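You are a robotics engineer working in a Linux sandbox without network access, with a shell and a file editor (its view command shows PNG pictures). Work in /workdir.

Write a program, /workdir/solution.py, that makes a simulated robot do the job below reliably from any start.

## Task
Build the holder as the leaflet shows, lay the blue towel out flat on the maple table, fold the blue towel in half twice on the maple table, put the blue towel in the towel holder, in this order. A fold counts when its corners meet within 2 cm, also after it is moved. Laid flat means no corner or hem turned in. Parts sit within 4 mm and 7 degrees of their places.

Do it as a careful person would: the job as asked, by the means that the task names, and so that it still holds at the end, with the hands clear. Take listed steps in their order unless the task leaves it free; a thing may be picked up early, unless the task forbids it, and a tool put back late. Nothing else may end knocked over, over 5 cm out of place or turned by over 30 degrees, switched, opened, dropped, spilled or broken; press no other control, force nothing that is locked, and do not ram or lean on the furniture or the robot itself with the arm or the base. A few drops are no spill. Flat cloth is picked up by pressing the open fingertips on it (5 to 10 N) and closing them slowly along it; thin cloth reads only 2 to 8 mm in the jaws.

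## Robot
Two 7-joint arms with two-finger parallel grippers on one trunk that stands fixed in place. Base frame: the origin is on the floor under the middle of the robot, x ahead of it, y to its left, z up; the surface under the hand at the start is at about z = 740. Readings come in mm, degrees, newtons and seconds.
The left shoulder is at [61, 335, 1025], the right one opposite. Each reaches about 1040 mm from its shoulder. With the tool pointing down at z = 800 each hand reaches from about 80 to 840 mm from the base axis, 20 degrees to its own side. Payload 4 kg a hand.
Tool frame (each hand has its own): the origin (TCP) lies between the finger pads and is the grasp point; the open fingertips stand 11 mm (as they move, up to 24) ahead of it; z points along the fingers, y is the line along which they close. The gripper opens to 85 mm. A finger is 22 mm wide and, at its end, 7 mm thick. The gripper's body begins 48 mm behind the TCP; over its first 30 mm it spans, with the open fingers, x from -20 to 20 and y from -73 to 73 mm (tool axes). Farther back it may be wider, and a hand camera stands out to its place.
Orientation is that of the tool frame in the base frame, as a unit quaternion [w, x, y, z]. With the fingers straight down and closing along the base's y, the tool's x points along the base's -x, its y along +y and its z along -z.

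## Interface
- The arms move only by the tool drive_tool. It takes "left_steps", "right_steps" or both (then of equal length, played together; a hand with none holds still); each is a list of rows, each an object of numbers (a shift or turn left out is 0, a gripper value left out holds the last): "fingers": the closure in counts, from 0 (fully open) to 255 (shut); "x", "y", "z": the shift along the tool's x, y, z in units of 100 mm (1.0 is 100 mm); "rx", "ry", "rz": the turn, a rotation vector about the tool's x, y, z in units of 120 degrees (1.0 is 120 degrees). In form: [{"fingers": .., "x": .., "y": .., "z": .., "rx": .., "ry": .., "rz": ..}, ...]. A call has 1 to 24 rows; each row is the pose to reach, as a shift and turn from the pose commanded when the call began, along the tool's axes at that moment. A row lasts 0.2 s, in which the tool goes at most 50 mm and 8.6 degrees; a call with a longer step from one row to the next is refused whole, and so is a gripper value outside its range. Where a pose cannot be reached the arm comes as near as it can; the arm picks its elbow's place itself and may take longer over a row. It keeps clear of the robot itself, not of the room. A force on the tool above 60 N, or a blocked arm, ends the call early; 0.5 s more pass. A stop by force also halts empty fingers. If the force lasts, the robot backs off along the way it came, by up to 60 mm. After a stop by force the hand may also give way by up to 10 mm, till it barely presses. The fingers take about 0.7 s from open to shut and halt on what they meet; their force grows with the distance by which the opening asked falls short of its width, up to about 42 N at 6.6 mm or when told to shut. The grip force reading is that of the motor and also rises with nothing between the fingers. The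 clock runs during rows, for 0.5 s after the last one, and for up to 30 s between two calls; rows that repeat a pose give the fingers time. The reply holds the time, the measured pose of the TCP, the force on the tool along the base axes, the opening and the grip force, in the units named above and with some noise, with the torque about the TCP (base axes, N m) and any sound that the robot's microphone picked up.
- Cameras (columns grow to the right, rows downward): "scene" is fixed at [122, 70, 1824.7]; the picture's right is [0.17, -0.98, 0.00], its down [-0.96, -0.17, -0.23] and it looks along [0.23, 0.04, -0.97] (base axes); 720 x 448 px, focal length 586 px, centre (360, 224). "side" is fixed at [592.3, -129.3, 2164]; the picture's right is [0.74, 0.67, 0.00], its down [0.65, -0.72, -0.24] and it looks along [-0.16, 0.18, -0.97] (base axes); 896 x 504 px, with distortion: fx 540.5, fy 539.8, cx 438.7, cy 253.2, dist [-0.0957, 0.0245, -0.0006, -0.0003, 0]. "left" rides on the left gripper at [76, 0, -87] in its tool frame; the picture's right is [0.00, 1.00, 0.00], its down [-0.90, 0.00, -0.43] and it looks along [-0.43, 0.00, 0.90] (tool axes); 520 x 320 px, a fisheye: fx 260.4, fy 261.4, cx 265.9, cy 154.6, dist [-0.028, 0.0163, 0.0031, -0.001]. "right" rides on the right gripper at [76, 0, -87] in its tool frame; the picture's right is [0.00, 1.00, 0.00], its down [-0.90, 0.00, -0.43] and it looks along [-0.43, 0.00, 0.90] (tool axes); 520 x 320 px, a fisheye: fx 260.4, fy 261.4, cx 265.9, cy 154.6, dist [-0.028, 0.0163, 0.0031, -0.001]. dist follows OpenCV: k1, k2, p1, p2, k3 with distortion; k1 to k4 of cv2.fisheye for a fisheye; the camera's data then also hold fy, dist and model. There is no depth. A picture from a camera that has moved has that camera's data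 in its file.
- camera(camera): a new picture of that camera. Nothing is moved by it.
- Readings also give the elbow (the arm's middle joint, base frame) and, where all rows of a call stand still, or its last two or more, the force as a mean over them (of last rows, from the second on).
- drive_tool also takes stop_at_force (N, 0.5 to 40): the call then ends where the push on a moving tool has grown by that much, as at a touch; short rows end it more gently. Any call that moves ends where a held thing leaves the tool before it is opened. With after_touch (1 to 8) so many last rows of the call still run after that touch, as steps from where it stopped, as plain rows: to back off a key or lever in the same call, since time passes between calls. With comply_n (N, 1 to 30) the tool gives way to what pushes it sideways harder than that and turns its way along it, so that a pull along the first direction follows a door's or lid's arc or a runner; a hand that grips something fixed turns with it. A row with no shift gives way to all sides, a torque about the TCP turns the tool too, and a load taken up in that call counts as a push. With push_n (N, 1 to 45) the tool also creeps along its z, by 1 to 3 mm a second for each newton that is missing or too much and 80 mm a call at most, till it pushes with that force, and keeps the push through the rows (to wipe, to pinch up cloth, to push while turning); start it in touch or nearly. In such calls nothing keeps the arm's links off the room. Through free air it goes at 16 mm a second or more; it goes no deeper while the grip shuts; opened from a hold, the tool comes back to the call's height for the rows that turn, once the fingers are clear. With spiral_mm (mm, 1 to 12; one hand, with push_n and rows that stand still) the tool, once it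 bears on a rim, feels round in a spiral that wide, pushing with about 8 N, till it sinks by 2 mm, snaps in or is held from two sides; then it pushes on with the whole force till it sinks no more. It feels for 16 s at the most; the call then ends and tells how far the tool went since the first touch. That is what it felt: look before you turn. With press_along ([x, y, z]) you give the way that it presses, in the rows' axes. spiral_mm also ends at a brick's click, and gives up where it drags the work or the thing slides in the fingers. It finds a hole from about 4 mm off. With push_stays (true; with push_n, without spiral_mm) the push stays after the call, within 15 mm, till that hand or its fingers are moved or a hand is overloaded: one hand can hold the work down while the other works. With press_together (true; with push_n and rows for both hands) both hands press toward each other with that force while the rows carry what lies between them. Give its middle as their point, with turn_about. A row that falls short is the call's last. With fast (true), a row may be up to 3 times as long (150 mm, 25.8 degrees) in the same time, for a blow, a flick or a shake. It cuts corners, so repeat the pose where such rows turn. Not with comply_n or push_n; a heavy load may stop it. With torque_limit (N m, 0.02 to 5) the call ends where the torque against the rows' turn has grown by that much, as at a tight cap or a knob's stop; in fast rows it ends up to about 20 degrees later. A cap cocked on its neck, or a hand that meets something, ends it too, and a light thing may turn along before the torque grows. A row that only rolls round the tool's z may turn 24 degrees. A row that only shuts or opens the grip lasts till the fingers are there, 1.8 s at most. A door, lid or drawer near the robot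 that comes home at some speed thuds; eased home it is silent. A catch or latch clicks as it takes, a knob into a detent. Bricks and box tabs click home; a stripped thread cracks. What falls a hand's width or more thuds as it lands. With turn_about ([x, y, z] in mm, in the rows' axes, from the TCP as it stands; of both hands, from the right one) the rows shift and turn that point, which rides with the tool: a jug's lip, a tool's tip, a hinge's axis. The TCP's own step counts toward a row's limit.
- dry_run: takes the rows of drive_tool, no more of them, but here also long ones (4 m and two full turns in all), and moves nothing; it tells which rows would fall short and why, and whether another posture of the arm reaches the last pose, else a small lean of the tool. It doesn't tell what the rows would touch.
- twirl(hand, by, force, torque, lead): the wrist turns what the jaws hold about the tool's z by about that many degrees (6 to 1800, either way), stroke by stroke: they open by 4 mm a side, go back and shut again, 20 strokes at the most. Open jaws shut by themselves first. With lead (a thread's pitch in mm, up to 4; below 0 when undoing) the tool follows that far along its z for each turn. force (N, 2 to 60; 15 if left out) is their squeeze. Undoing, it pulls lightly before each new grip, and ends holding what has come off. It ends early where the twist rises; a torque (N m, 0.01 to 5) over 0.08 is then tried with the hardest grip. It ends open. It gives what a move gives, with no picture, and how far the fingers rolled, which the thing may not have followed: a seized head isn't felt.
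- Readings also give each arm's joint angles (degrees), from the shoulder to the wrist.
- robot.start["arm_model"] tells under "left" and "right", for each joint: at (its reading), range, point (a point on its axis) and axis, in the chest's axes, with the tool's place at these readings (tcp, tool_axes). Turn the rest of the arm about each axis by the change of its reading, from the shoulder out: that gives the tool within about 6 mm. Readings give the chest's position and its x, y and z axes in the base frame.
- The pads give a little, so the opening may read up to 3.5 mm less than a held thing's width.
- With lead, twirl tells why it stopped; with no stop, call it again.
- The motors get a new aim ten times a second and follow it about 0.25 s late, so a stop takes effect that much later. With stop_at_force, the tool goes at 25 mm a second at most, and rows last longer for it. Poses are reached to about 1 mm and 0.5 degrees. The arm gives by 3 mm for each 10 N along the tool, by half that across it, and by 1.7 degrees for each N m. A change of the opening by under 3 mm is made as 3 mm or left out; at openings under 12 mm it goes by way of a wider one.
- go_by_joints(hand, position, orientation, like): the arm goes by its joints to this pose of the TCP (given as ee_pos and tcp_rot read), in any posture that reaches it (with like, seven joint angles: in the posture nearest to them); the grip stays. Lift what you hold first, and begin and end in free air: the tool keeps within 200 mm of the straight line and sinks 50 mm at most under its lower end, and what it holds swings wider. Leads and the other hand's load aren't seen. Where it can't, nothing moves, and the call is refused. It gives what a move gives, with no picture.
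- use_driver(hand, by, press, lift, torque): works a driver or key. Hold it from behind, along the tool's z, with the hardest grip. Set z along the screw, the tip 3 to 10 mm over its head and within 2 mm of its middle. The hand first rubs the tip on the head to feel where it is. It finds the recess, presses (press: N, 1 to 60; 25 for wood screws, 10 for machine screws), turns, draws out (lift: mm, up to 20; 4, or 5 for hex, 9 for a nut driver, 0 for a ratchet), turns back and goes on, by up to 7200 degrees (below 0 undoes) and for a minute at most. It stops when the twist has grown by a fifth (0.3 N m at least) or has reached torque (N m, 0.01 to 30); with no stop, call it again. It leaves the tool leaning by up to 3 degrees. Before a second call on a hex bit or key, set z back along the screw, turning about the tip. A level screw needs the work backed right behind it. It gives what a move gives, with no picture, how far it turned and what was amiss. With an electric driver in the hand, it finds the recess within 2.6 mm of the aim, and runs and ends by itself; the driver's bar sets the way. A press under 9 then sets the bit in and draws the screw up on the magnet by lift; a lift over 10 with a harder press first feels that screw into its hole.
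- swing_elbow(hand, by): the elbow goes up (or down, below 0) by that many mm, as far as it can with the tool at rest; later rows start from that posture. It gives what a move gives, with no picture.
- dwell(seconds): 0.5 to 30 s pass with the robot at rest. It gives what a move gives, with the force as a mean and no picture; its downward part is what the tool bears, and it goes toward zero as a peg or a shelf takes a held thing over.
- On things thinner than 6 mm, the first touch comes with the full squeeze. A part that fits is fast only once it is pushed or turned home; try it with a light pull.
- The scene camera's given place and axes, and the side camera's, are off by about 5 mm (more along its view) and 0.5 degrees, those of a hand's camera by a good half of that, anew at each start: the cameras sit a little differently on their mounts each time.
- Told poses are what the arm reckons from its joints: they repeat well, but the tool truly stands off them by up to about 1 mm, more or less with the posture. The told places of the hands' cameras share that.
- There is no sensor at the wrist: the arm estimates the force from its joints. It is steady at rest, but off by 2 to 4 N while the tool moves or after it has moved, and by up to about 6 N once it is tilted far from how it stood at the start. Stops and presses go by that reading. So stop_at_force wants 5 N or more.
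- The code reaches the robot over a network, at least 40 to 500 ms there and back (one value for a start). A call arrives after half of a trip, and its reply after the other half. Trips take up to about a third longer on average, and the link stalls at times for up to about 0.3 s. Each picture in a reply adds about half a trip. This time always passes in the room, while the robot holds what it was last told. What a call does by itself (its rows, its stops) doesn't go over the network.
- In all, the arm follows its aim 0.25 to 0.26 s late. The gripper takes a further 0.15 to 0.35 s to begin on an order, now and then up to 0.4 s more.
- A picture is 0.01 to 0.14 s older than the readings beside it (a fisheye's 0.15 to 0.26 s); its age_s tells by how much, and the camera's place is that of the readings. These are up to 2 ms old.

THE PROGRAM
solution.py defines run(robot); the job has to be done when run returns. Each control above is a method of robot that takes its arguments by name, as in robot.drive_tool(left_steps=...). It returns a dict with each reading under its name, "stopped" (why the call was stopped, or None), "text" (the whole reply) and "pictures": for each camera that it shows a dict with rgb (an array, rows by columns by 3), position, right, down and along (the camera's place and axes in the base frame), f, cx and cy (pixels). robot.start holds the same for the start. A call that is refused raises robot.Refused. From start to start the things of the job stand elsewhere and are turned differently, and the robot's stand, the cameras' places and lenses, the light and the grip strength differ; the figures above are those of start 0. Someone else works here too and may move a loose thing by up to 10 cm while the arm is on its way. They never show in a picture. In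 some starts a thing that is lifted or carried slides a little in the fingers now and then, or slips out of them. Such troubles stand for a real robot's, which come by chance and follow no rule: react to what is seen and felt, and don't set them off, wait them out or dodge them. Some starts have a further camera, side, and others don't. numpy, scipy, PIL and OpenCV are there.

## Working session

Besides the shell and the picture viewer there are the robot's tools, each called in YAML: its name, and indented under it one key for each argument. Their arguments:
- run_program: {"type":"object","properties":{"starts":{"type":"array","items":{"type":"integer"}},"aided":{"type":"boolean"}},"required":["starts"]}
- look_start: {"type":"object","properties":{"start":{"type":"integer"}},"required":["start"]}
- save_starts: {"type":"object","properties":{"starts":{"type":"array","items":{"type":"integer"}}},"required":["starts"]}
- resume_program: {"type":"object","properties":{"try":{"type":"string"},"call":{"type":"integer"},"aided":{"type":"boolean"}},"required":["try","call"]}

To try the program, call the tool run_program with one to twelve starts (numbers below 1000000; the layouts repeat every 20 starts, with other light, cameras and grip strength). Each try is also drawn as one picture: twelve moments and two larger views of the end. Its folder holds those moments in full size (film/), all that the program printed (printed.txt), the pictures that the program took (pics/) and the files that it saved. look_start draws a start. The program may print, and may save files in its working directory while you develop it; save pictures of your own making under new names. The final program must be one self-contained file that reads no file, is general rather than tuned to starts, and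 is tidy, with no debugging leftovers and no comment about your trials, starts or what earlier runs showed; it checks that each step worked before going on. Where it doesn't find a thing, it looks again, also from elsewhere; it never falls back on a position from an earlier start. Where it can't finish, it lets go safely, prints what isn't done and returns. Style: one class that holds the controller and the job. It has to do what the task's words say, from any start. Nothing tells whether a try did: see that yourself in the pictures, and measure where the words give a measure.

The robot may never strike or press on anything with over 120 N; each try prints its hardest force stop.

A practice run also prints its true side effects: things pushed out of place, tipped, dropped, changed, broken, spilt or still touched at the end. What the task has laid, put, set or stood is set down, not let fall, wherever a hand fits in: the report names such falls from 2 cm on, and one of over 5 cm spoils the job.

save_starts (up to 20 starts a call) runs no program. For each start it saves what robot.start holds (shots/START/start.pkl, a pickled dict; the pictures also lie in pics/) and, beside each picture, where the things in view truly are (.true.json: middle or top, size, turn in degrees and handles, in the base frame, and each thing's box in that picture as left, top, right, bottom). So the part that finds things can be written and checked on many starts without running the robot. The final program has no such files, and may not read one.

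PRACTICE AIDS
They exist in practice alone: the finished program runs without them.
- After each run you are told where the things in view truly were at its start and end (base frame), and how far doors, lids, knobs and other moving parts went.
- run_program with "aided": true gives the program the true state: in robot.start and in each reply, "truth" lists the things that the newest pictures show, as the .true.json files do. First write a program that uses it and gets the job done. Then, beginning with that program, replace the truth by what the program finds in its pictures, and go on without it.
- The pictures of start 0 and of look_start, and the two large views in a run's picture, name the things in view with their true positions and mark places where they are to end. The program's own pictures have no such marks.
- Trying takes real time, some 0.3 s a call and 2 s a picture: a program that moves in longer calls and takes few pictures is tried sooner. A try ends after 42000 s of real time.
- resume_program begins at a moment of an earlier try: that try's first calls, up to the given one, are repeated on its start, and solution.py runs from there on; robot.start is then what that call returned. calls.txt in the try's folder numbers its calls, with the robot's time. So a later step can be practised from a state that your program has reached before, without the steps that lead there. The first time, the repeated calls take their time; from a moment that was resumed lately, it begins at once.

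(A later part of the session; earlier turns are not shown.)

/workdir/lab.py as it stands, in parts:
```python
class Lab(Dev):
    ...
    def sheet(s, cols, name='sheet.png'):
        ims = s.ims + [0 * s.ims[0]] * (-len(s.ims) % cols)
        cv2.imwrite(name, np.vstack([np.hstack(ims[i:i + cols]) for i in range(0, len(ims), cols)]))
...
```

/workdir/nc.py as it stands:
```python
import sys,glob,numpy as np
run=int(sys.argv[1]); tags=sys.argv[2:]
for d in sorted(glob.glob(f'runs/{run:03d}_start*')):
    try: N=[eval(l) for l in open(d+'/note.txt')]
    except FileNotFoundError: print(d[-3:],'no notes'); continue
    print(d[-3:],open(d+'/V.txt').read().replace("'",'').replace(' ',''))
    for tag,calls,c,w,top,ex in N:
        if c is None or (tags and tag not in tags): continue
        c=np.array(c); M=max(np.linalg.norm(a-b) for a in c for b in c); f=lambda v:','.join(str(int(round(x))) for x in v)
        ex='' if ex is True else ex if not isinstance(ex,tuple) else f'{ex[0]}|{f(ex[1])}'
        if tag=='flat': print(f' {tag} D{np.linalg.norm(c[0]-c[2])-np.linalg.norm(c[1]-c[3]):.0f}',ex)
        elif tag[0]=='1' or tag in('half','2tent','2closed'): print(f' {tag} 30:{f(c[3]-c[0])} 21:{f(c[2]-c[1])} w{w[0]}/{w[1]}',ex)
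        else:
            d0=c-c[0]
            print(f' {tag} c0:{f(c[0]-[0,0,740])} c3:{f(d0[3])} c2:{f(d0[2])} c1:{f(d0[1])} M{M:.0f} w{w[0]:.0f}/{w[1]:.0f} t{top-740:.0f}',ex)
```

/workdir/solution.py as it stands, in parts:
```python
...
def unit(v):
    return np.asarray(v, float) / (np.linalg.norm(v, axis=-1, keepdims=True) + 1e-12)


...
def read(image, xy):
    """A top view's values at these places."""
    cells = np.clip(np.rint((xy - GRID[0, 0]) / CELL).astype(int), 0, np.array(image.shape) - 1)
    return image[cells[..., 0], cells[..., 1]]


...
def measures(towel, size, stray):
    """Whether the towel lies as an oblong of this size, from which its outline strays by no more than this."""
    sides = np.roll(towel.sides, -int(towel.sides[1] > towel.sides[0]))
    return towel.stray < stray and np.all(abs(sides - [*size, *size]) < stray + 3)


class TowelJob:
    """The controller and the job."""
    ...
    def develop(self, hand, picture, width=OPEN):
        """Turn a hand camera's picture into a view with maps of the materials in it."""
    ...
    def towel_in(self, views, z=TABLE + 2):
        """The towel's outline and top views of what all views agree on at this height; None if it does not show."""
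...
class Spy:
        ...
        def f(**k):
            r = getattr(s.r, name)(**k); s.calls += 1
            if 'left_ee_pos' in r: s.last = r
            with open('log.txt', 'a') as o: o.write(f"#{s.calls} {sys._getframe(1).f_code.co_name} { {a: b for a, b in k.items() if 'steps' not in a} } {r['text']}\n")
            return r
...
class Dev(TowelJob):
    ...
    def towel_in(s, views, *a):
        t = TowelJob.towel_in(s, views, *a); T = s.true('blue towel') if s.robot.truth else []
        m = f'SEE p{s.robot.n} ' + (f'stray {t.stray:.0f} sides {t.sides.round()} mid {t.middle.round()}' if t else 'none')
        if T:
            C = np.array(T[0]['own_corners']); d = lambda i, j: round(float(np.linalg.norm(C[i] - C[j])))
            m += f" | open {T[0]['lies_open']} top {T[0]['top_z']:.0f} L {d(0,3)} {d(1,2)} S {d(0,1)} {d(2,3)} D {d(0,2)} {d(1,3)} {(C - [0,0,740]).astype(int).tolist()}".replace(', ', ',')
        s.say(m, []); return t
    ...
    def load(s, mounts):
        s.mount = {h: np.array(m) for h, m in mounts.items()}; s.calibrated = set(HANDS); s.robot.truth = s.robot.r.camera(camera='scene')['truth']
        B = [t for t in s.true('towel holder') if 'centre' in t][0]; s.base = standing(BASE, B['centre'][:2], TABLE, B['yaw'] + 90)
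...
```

View /workdir/v/s77.png

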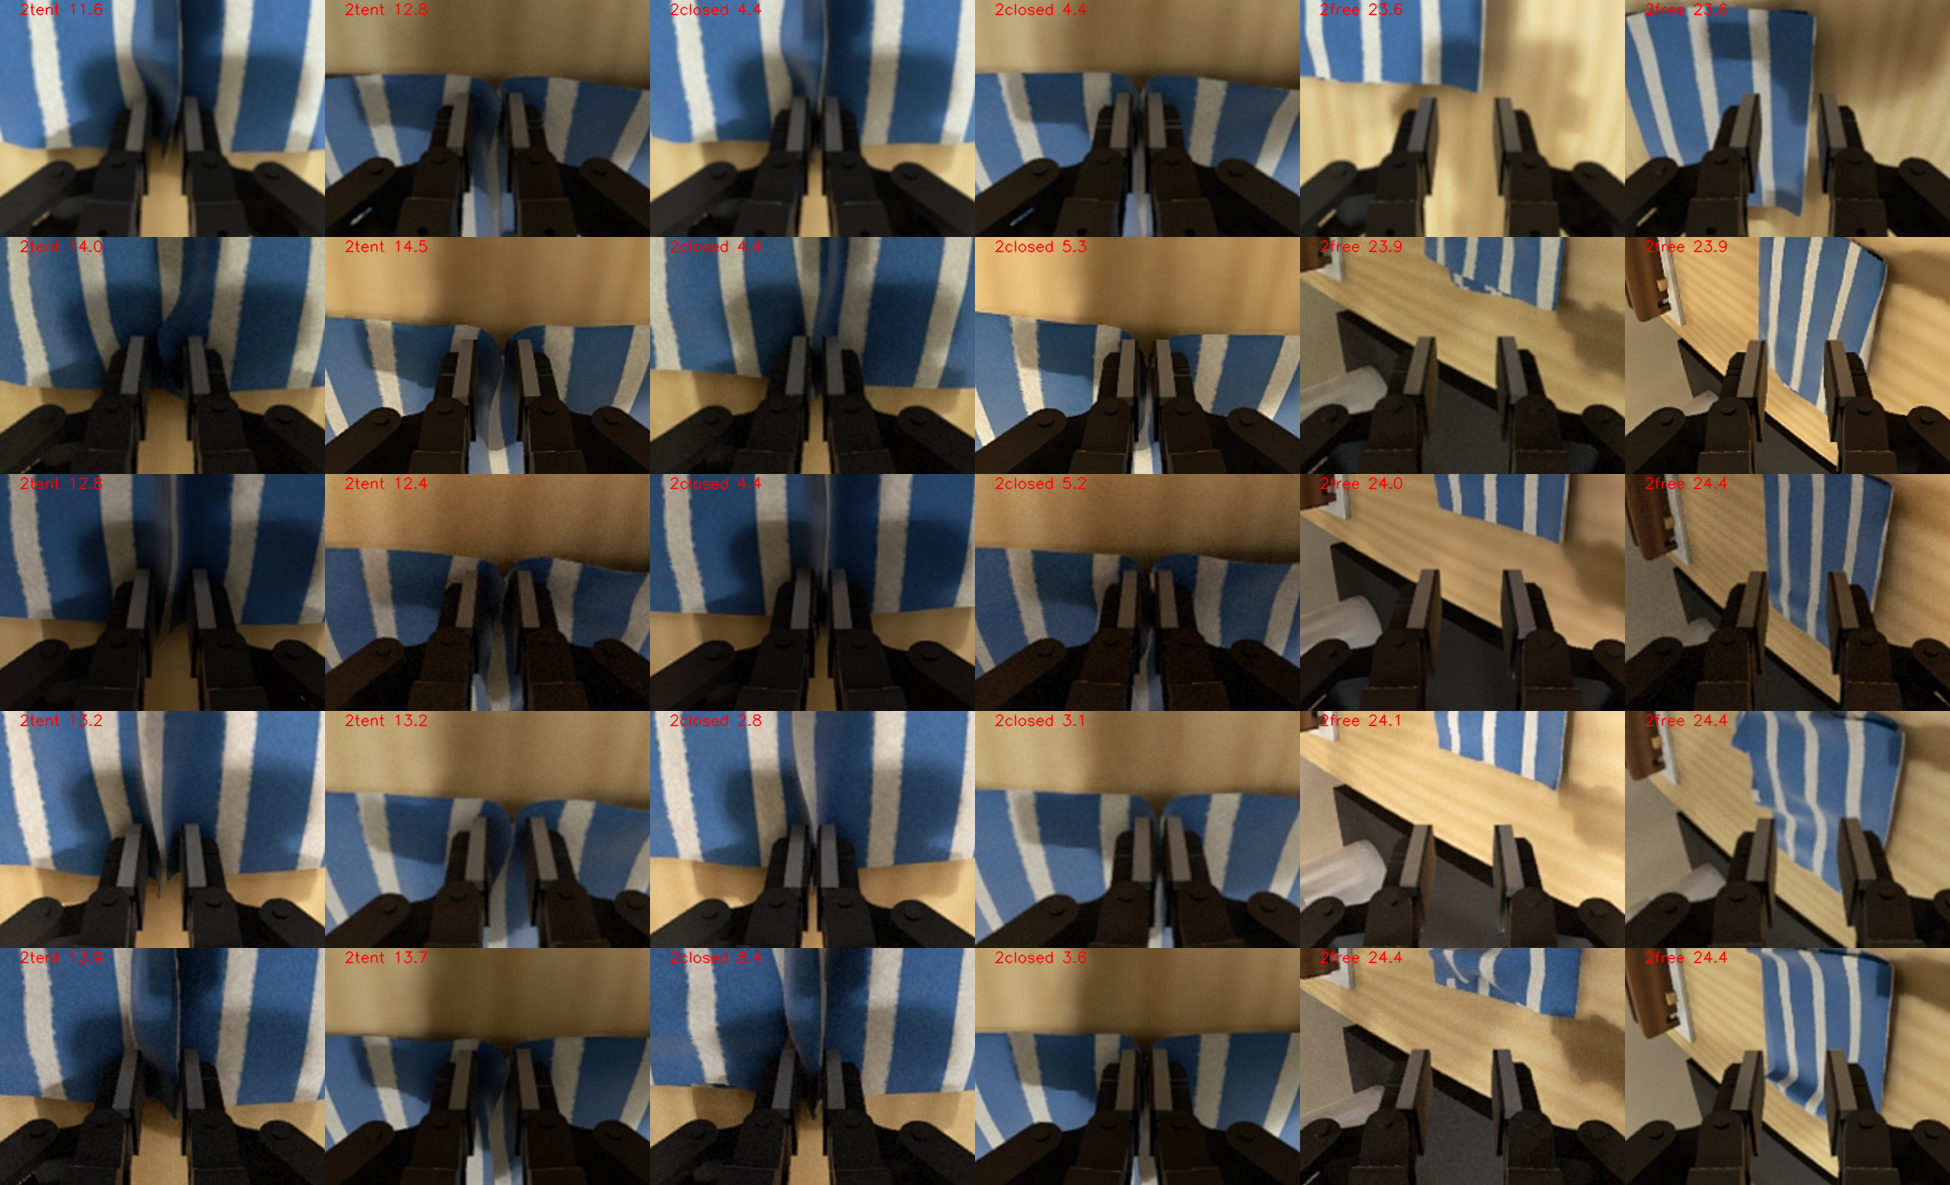

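```bash
cd /workdir; python nc.py 77 2Atop 2A0.7 2A0 2Ctop 2C0 3Atop 3A0 4Atop 4A0 | awk '/^26[148]/{p=1} /^26[0235679]|^27/{p=0} p'; python - <<'EOF'
import cv2,numpy as np
rows=[]
for s in (261,268,264):
    im=cv2.imread(f'runs/077_start{s}/sheet.png'); h=237
    rows.append(np.hstack([im[:h,325*6:325*7],im[h:2*h,:325*1],im[h:2*h,325*1:325*4],im[h:2*h,325*4:325*5]]))
cv2.imwrite('v/s77b.png',np.vstack(rows))
EOF
```

```text
261 {twist:5,W:56,turned:0,D:112,roll1:0}
 2Ctop c0:296,254,26 c3:-5,-3,15 c2:-1,-30,8 c1:4,-21,3 M31 w4/4 t164 
 2C0 c0:295,183,2 c3:-3,-8,4 c2:-5,-17,-1 c1:5,-6,-1 M18 w4/4 t32 
 2Atop c0:551,203,22 c3:0,2,10 c2:-20,4,11 c1:-14,0,6 M23 w4/4 t168 
 2A0.7 c0:547,205,1 c3:2,5,1 c2:-26,7,0 c1:-11,-2,0 M28 w4/4 t108 
 2A0 c0:491,207,3 c3:-2,2,1 c2:-21,6,-2 c1:-11,-3,-2 M22 w5/5 t28 
 3Atop c0:552,207,32 c3:1,0,6 c2:-21,-2,3 c1:-13,-4,3 M22 w6/5 t177 
 3A0 c0:488,211,5 c3:0,1,1 c2:-10,-1,-4 c1:-5,-5,-3 M11 w6/5 t28 
 4Atop c0:487,124,5 c3:51,85,41 c2:14,85,29 c1:-8,-6,-4 M117 w13/12 t168 
 4A0 c0:484,120,10 c3:-13,88,4 c2:-29,81,-9 c1:-4,-5,-9 M94 w13/12 t48 
264 {twist:5,W:50,turned:0,D:104,roll1:0}
 2Ctop c0:296,257,29 c3:-6,-4,15 c2:-2,-21,4 c1:5,-19,2 M23 w4/4 t168 
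 2C0 c0:294,186,4 c3:-7,-9,0 c2:-2,-16,-3 c1:5,-6,-3 M16 w4/4 t30 
 2Atop c0:561,207,26 c3:-3,4,10 c2:-16,5,10 c1:-15,0,5 M20 w4/4 t171 
 2A0.7 c0:553,206,1 c3:-3,7,1 c2:-30,6,0 c1:-13,-1,0 M31 w4/4 t110 
 2A0 c0:492,210,2 c3:-3,5,0 c2:-21,5,-1 c1:-10,-2,-1 M22 w5/4 t27 
 3Atop c0:543,190,28 c3:-4,12,18 c2:-10,21,-1 c1:-8,16,-1 M23 w4/4 t171 
 3A0 c0:482,191,6 c3:-12,18,-3 c2:-5,19,-5 c1:-1,11,-4 M22 w4/4 t32 
 4Atop c0:542,203,34 c3:2,17,28 c2:-8,-8,-15 c1:-7,-2,0 M51 w3/4 t174 
 4A0 c0:494,203,4 c3:-30,20,-3 c2:1,-3,-3 c1:-2,-3,-1 M39 w2/4 t26 
268 {twist:10,W:56,turned:1,D:104,roll1:0}
 2Atop c0:555,154,24 c3:1,-1,5 c2:-22,-3,9 c1:-16,-6,4 M24 w4/5 t170 
 2A0.7 c0:542,159,2 c3:-2,1,1 c2:-26,-6,-1 c1:-7,-10,-1 M27 w4/5 t110 
 2A0 c0:491,158,1 c3:-2,0,2 c2:-22,-3,0 c1:-6,-8,0 M22 w4/6 t28 
 2Ctop c0:294,192,24 c3:-3,10,12 c2:-1,-10,5 c1:4,-5,3 M21 w4/3 t167 
 2C0 c0:292,129,1 c3:-4,-6,4 c2:-3,-20,0 c1:4,-6,0 M20 w4/3 t29 
 3Atop c0:540,154,26 c3:3,2,8 c2:-19,-2,2 c1:-12,-2,3 M23 w4/4 t167 
 3A0 c0:483,158,2 c3:-5,-2,3 c2:-12,0,-1 c1:-4,-4,-1 M12 w4/4 t27 
 4Atop c0:555,157,34 c3:2,-2,3 c2:-18,-4,0 c1:-12,-1,3 M20 w5/4 t174 
 4A0 c0:486,160,3 c3:2,-3,1 c2:-10,-3,-2 c1:-5,-4,-1 M12 w5/4 t25 
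```

View /workdir/v/s77b.png

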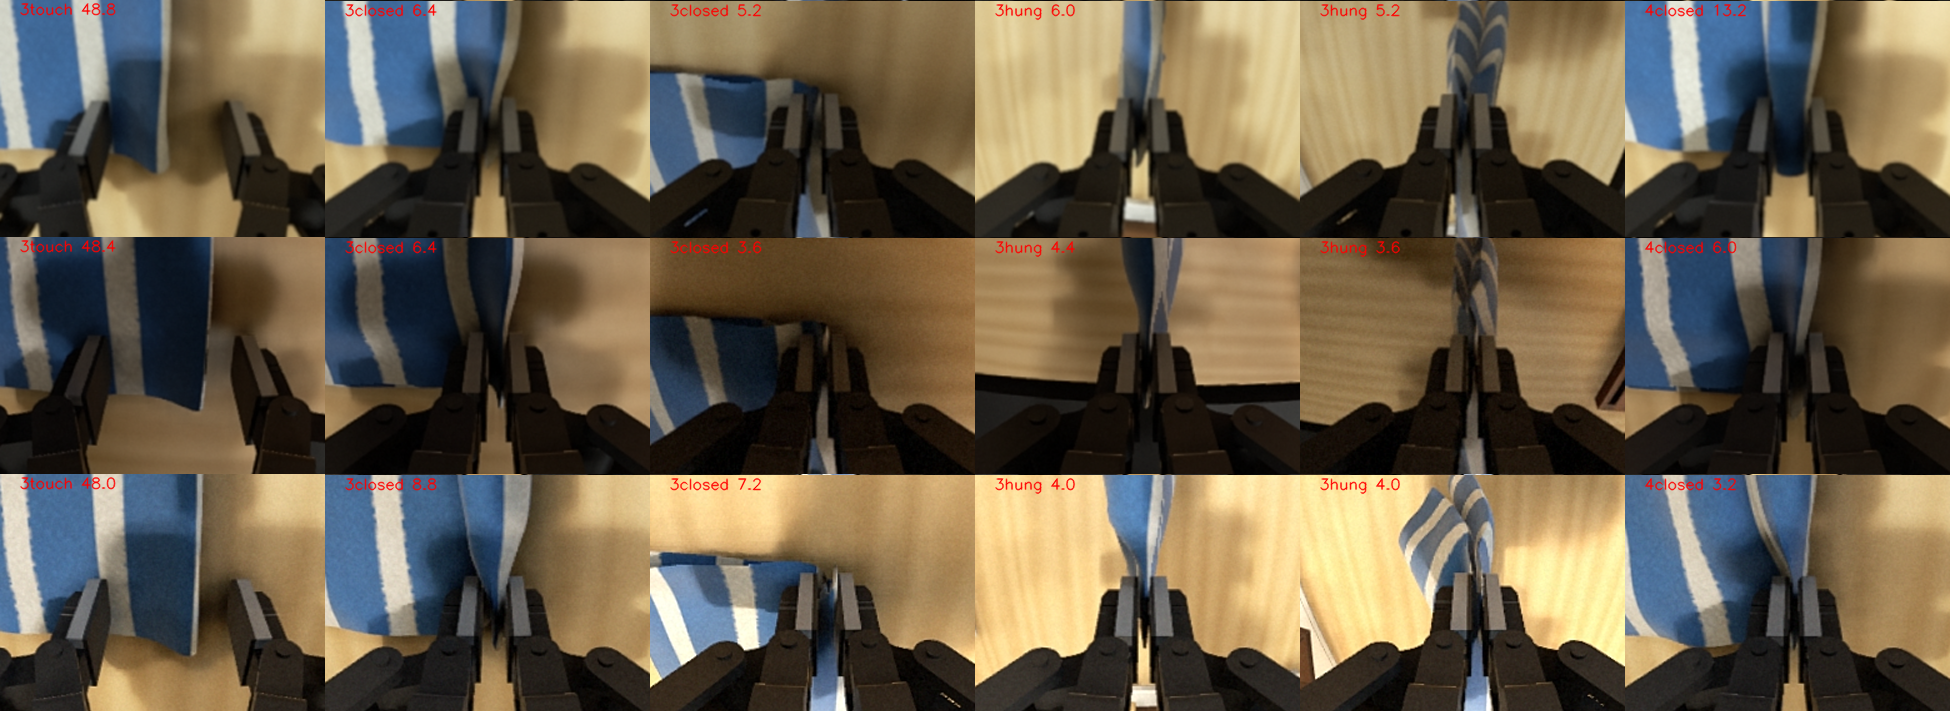

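```bash
cd /workdir; cat > off.py <<'EOF'
import pickle,glob,re,numpy as np,importlib.util
sp=importlib.util.spec_from_file_location('sol','/workdir/solution.py'); S=importlib.util.module_from_spec(sp); sp.loader.exec_module(S)
def job(d):
    J=S.TowelJob.__new__(S.TowelJob); J.mount={h:np.array(m) for h,m in eval(open(d+'/mount.txt').read()).items()}; J.tint=dict.fromkeys(S.HANDS,(0,0.16,-0.35)); return J
def sights(d):
    """(towel, true corners, views) for each see_towel of a try"""
    J=job(d); F=sorted(glob.glob(d+'/p*_seetowel.pkl'))
    for a,b in zip(F[::2],F[1::2]):
        P=[pickle.load(open(f,'rb')) for f in (a,b)]
        V=[J.develop(f.split('_')[-2],p) for f,p in zip((a,b),P)]
        T=[t for p in P for t in p.get('truth',[]) if t['name']=='blue towel']
        yield J.towel_in(V),(np.array(T[-1]['own_corners']) if T else None),V
EOF
cat > t24.py <<'EOF'
from off import *
import sys
from multiprocessing import Pool
def stripe(t,xy,across):
    o=S.GRID-xy; s=o@across; near=(t.cloth>0)&(abs(o@[-across[1],across[0]])<35)&(abs(s)<2.5*S.STRIPES)
    w=t.white[near]-t.white[near].mean()
    return np.angle(w@np.exp(2j*np.pi*s[near]/S.STRIPES))*S.STRIPES/2/np.pi
def one(d):
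    out=''
    try:
      for t,C,V in sights(d):
        if t is None or C is None: continue
        if S.measures(t,S.TOWEL,11):
            c=sorted(t.corners,key=lambda c:c[1]); L=sorted(c[2:],key=lambda c:c[0]); a=S.unit(L[1]-L[0]); m=(L[0]+L[1])/2
            out+=f" flat: stripe {stripe(t,m-[0,25],a):.1f} truth {((C[2]+C[3])[:2]/2-m)@a:.1f} |"
        elif S.measures(t,(275,196),17) and np.linalg.norm(C[0]-C[1])>250:
            c=sorted(t.corners,key=lambda c:c[1]); L=sorted(c[2:],key=lambda c:c[0]); R=sorted(c[:2],key=lambda c:c[0]); a=S.unit(L[1]-L[0]); m=(L[0]+L[1])/2
            so=stripe(t,m-[0,20],a); to=((C[2]+C[3])[:2]/2-m)@a; ti=((C[0]+C[1])[:2]/2-m)@a
            out+=f" half: stripe {so:.1f} outer {to:.1f} inner {ti:.1f} stripe-outer {so-to:.1f}  right stripe {stripe(t,(R[0]+R[1])/2+[0,25],a):.1f}"
    except FileNotFoundError: pass
    return d[5:]+out
with Pool(12) as p: print('\n'.join(p.map(one,sorted(glob.glob('runs/07[367]_start*')))))
EOF
python t24.py; grep -h gap runs/077_start26[0128]/say.txt runs/077_start270/say.txt | cut -c1-60 | tr '\n' ';' | sed 's/#[0-9]* t[0-9()]*//g; s/ l:[^;]*//g'
```

```text
073_start220 flat: stripe -2.9 truth 3.9 | half: stripe -8.2 outer -1.5 inner 3.5 stripe-outer -6.7  right stripe -6.7
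073_start221 flat: stripe -3.2 truth 6.1 | half: stripe -7.6 outer 0.5 inner 2.5 stripe-outer -8.2  right stripe -5.6
073_start222 flat: stripe -4.5 truth 2.4 | half: stripe -7.4 outer -1.7 inner 3.9 stripe-outer -5.8  right stripe -6.1
073_start223 flat: stripe -4.0 truth 5.7 | half: stripe -6.3 outer 2.4 inner 4.4 stripe-outer -8.6  right stripe -6.8
073_start224
073_start225 flat: stripe -4.8 truth 1.5 | half: stripe -7.9 outer -1.9 inner 4.1 stripe-outer -6.0  right stripe -6.4
073_start226 flat: stripe -4.0 truth 2.5 | half: stripe -8.3 outer -2.0 inner 3.0 stripe-outer -6.4  right stripe -5.4
073_start227 flat: stripe -3.4 truth 4.0 | half: stripe -9.0 outer -2.2 inner 4.3 stripe-outer -6.8  right stripe -5.8
073_start228 flat: stripe -4.9 truth 3.8 | half: stripe -10.1 outer -2.1 inner 2.5 stripe-outer -8.0  right stripe -5.3
073_start229
073_start230 flat: stripe -3.9 truth 1.2 | half: stripe -5.4 outer -0.9 inner 2.1 stripe-outer -4.5  right stripe -8.3
073_start231 flat: stripe -4.3 truth 2.1 | half: stripe -7.8 outer -1.7 inner 3.8 stripe-outer -6.1  right stripe -6.3
076_start240 flat: stripe -3.5 truth 4.4 | half: stripe -12.0 outer -5.5 inner 1.5 stripe-outer -6.6  right stripe -4.5
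076_start241 flat: stripe -4.3 truth 5.6 | half: stripe -8.6 outer 0.3 inner 3.8 stripe-outer -8.9  right stripe -6.6
076_start242 flat: stripe -3.2 truth 3.1 | half: stripe -8.8 outer -4.1 inner 2.4 stripe-outer -4.7  right stripe -5.2
076_start243 flat: stripe -3.8 truth 4.6 | half: stripe -9.5 outer -3.1 inner 3.4 stripe-outer -6.4  right stripe -6.6
076_start244 flat: stripe -4.2 truth 3.3 | half: stripe -9.1 outer -3.0 inner 6.0 stripe-outer -6.1  right stripe -5.8
076_start245 flat: stripe -4.1 truth 2.8 | half: stripe -7.7 outer -3.0 inner 2.5 stripe-outer -4.8  right stripe -6.6
076_start246 flat: stripe -2.7 truth 4.5 | half: stripe -8.8 outer -3.1 inner 5.8 stripe-outer -5.7  right stripe -6.9
076_start247 flat: stripe -4.1 truth 2.2 | half: stripe -7.9 outer -2.7 inner 4.8 stripe-outer -5.2  right stripe -8.0
076_start248 flat: stripe -3.5 truth 3.1 | half: stripe -9.0 outer -4.1 inner 1.4 stripe-outer -5.0  right stripe -5.6
076_start249 flat: stripe -3.9 truth 2.8 | half: stripe -8.7 outer -1.9 inner 6.1 stripe-outer -6.8  right stripe -6.1
076_start250 flat: stripe -3.5 truth 1.4 | half: stripe -7.5 outer -3.4 inner 5.6 stripe-outer -4.1  right stripe -5.5
076_start251 flat: stripe -1.9 truth 6.0 | half: stripe -6.8 outer 0.4 inner 3.8 stripe-outer -7.2  right stripe -6.4
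077_start260 flat: stripe -3.9 truth 4.8 | half: stripe -9.5 outer -2.3 inner 5.2 stripe-outer -7.2  right stripe -6.3
077_start261 flat: stripe -4.7 truth 3.7 | half: stripe -7.6 outer -0.3 inner 2.7 stripe-outer -7.3  right stripe -6.8
077_start262
077_start263 flat: stripe -4.0 truth 3.1 | half: stripe -8.4 outer -3.4 inner 5.1 stripe-outer -5.0  right stripe -7.0
077_start264 flat: stripe -3.1 truth 2.6 | half: stripe -12.8 outer -8.4 inner -4.3 stripe-outer -4.5  right stripe -2.2
077_start265 flat: stripe -4.5 truth 3.4 | half: stripe -6.9 outer 0.0 inner 3.5 stripe-outer -6.9  right stripe -5.8
077_start266 flat: stripe -2.4 truth 3.0 | half: stripe -7.7 outer -3.4 inner 3.1 stripe-outer -4.3  right stripe -5.8
077_start267 flat: stripe -3.3 truth 3.5 | half: stripe -5.2 outer 1.6 inner 4.6 stripe-outer -6.7  right stripe -6.8
077_start268 flat: stripe -2.7 truth 5.5 | half: stripe -7.0 outer 1.1 inner 1.6 stripe-outer -8.1  right stripe -5.3
077_start269 flat: stripe -2.1 truth 7.0 | half: stripe -8.3 outer 0.6 inner 3.5 stripe-outer -8.9  right stripe -4.8
077_start270
077_start271 flat: stripe -4.4 truth 3.4 | half: stripe -5.4 outer 1.0 inner 0.5 stripe-outer -6.4  right stripe -3.6
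gap 137  stopped;gap 298  ;gap 137  stopped;gap 298  ;gap 138  stopped;gap 298  ;gap 298  ;gap 298  ;gap 298  ;gap 137  stopped;gap 298  ;gap 155  stopped;gap 298  ;gap 298  ;gap 298  ;gap 298  ;
```

```bash
cd /workdir && ls && wc -l src/*.py lab.py e59.py && cat mkl.sh mk.sh
```

```text
base.py
c1.py
cloth0.py
cloth1.py
e1.py
e10.py
e11.py
e12.py
e13.py
e14.py
e15.py
e16.py
e17.py
e18.py
e19.py
e2.py
e20.py
e21.py
e22.py
e23.py
e24.py
e25.py
e26.py
e27.py
e28.py
e29.py
e3.py
e30.py
e31.py
e32.py
e33.py
e34.py
e35.py
e36.py
e37.py
e38.py
e39.py
e4.py
e40.py
e41.py
e42.py
e43.py
e44.py
e45.py
e46.py
e47.py
e48.py
e49.py
e5.py
e50.py
e51.py
e52.py
e53.py
e54.py
e55.py
e56.py
e57.py
e58.py
e59.py
e6.py
e7.py
e8.py
e9.py
f2.py
jl.py
lab.py
lg.py
lib0.py
m1.py
m2.py
mk.sh
mkl.sh
mock.py
mont.py
motion.py
nb.py
nc.py
off.py
old
pics
runs
shots
solution.py
src
st.py
start0
sv.sh
t1.py
t10.py
t11.py
t12.py
t13.py
t14.py
t15.py
t16.py
t17.py
t18.py
t19.py
t2.py
t20.py
t21.py
t22.py
t23.py
t24.py
t3.py
t4.py
t5.py
t6.py
t7.py
t8.py
t9.py
tc.py
tk.py
ts.sh
tv.py
tw.py
tz.py
v
vt.py
  326 src/a_head.py
  220 src/b_move.py
  146 src/c_see.py
  293 src/d_build.py
  251 src/e_towel.py
   56 src/y_dev.py
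  209 lab.py
   90 e59.py
 1591 total
#!/bin/bash
# mkl.sh eN.py run start : lab build with that try's camera mounts
cd /workdir; rm -rf /tmp/variants; mkdir -p /tmp/variants; (cat src/[a-x]_*.py src/y_dev.py lab.py; echo "MOUNT = $(cat runs/$(printf %03d $2)_start$3/mount.txt)"; cat $1) > solution.py; python -c "import solution"
#!/bin/bash
cd /workdir; cat src/[a-x]_*.py src/y_dev.py $1 > solution.py; python -c "import solution"
```

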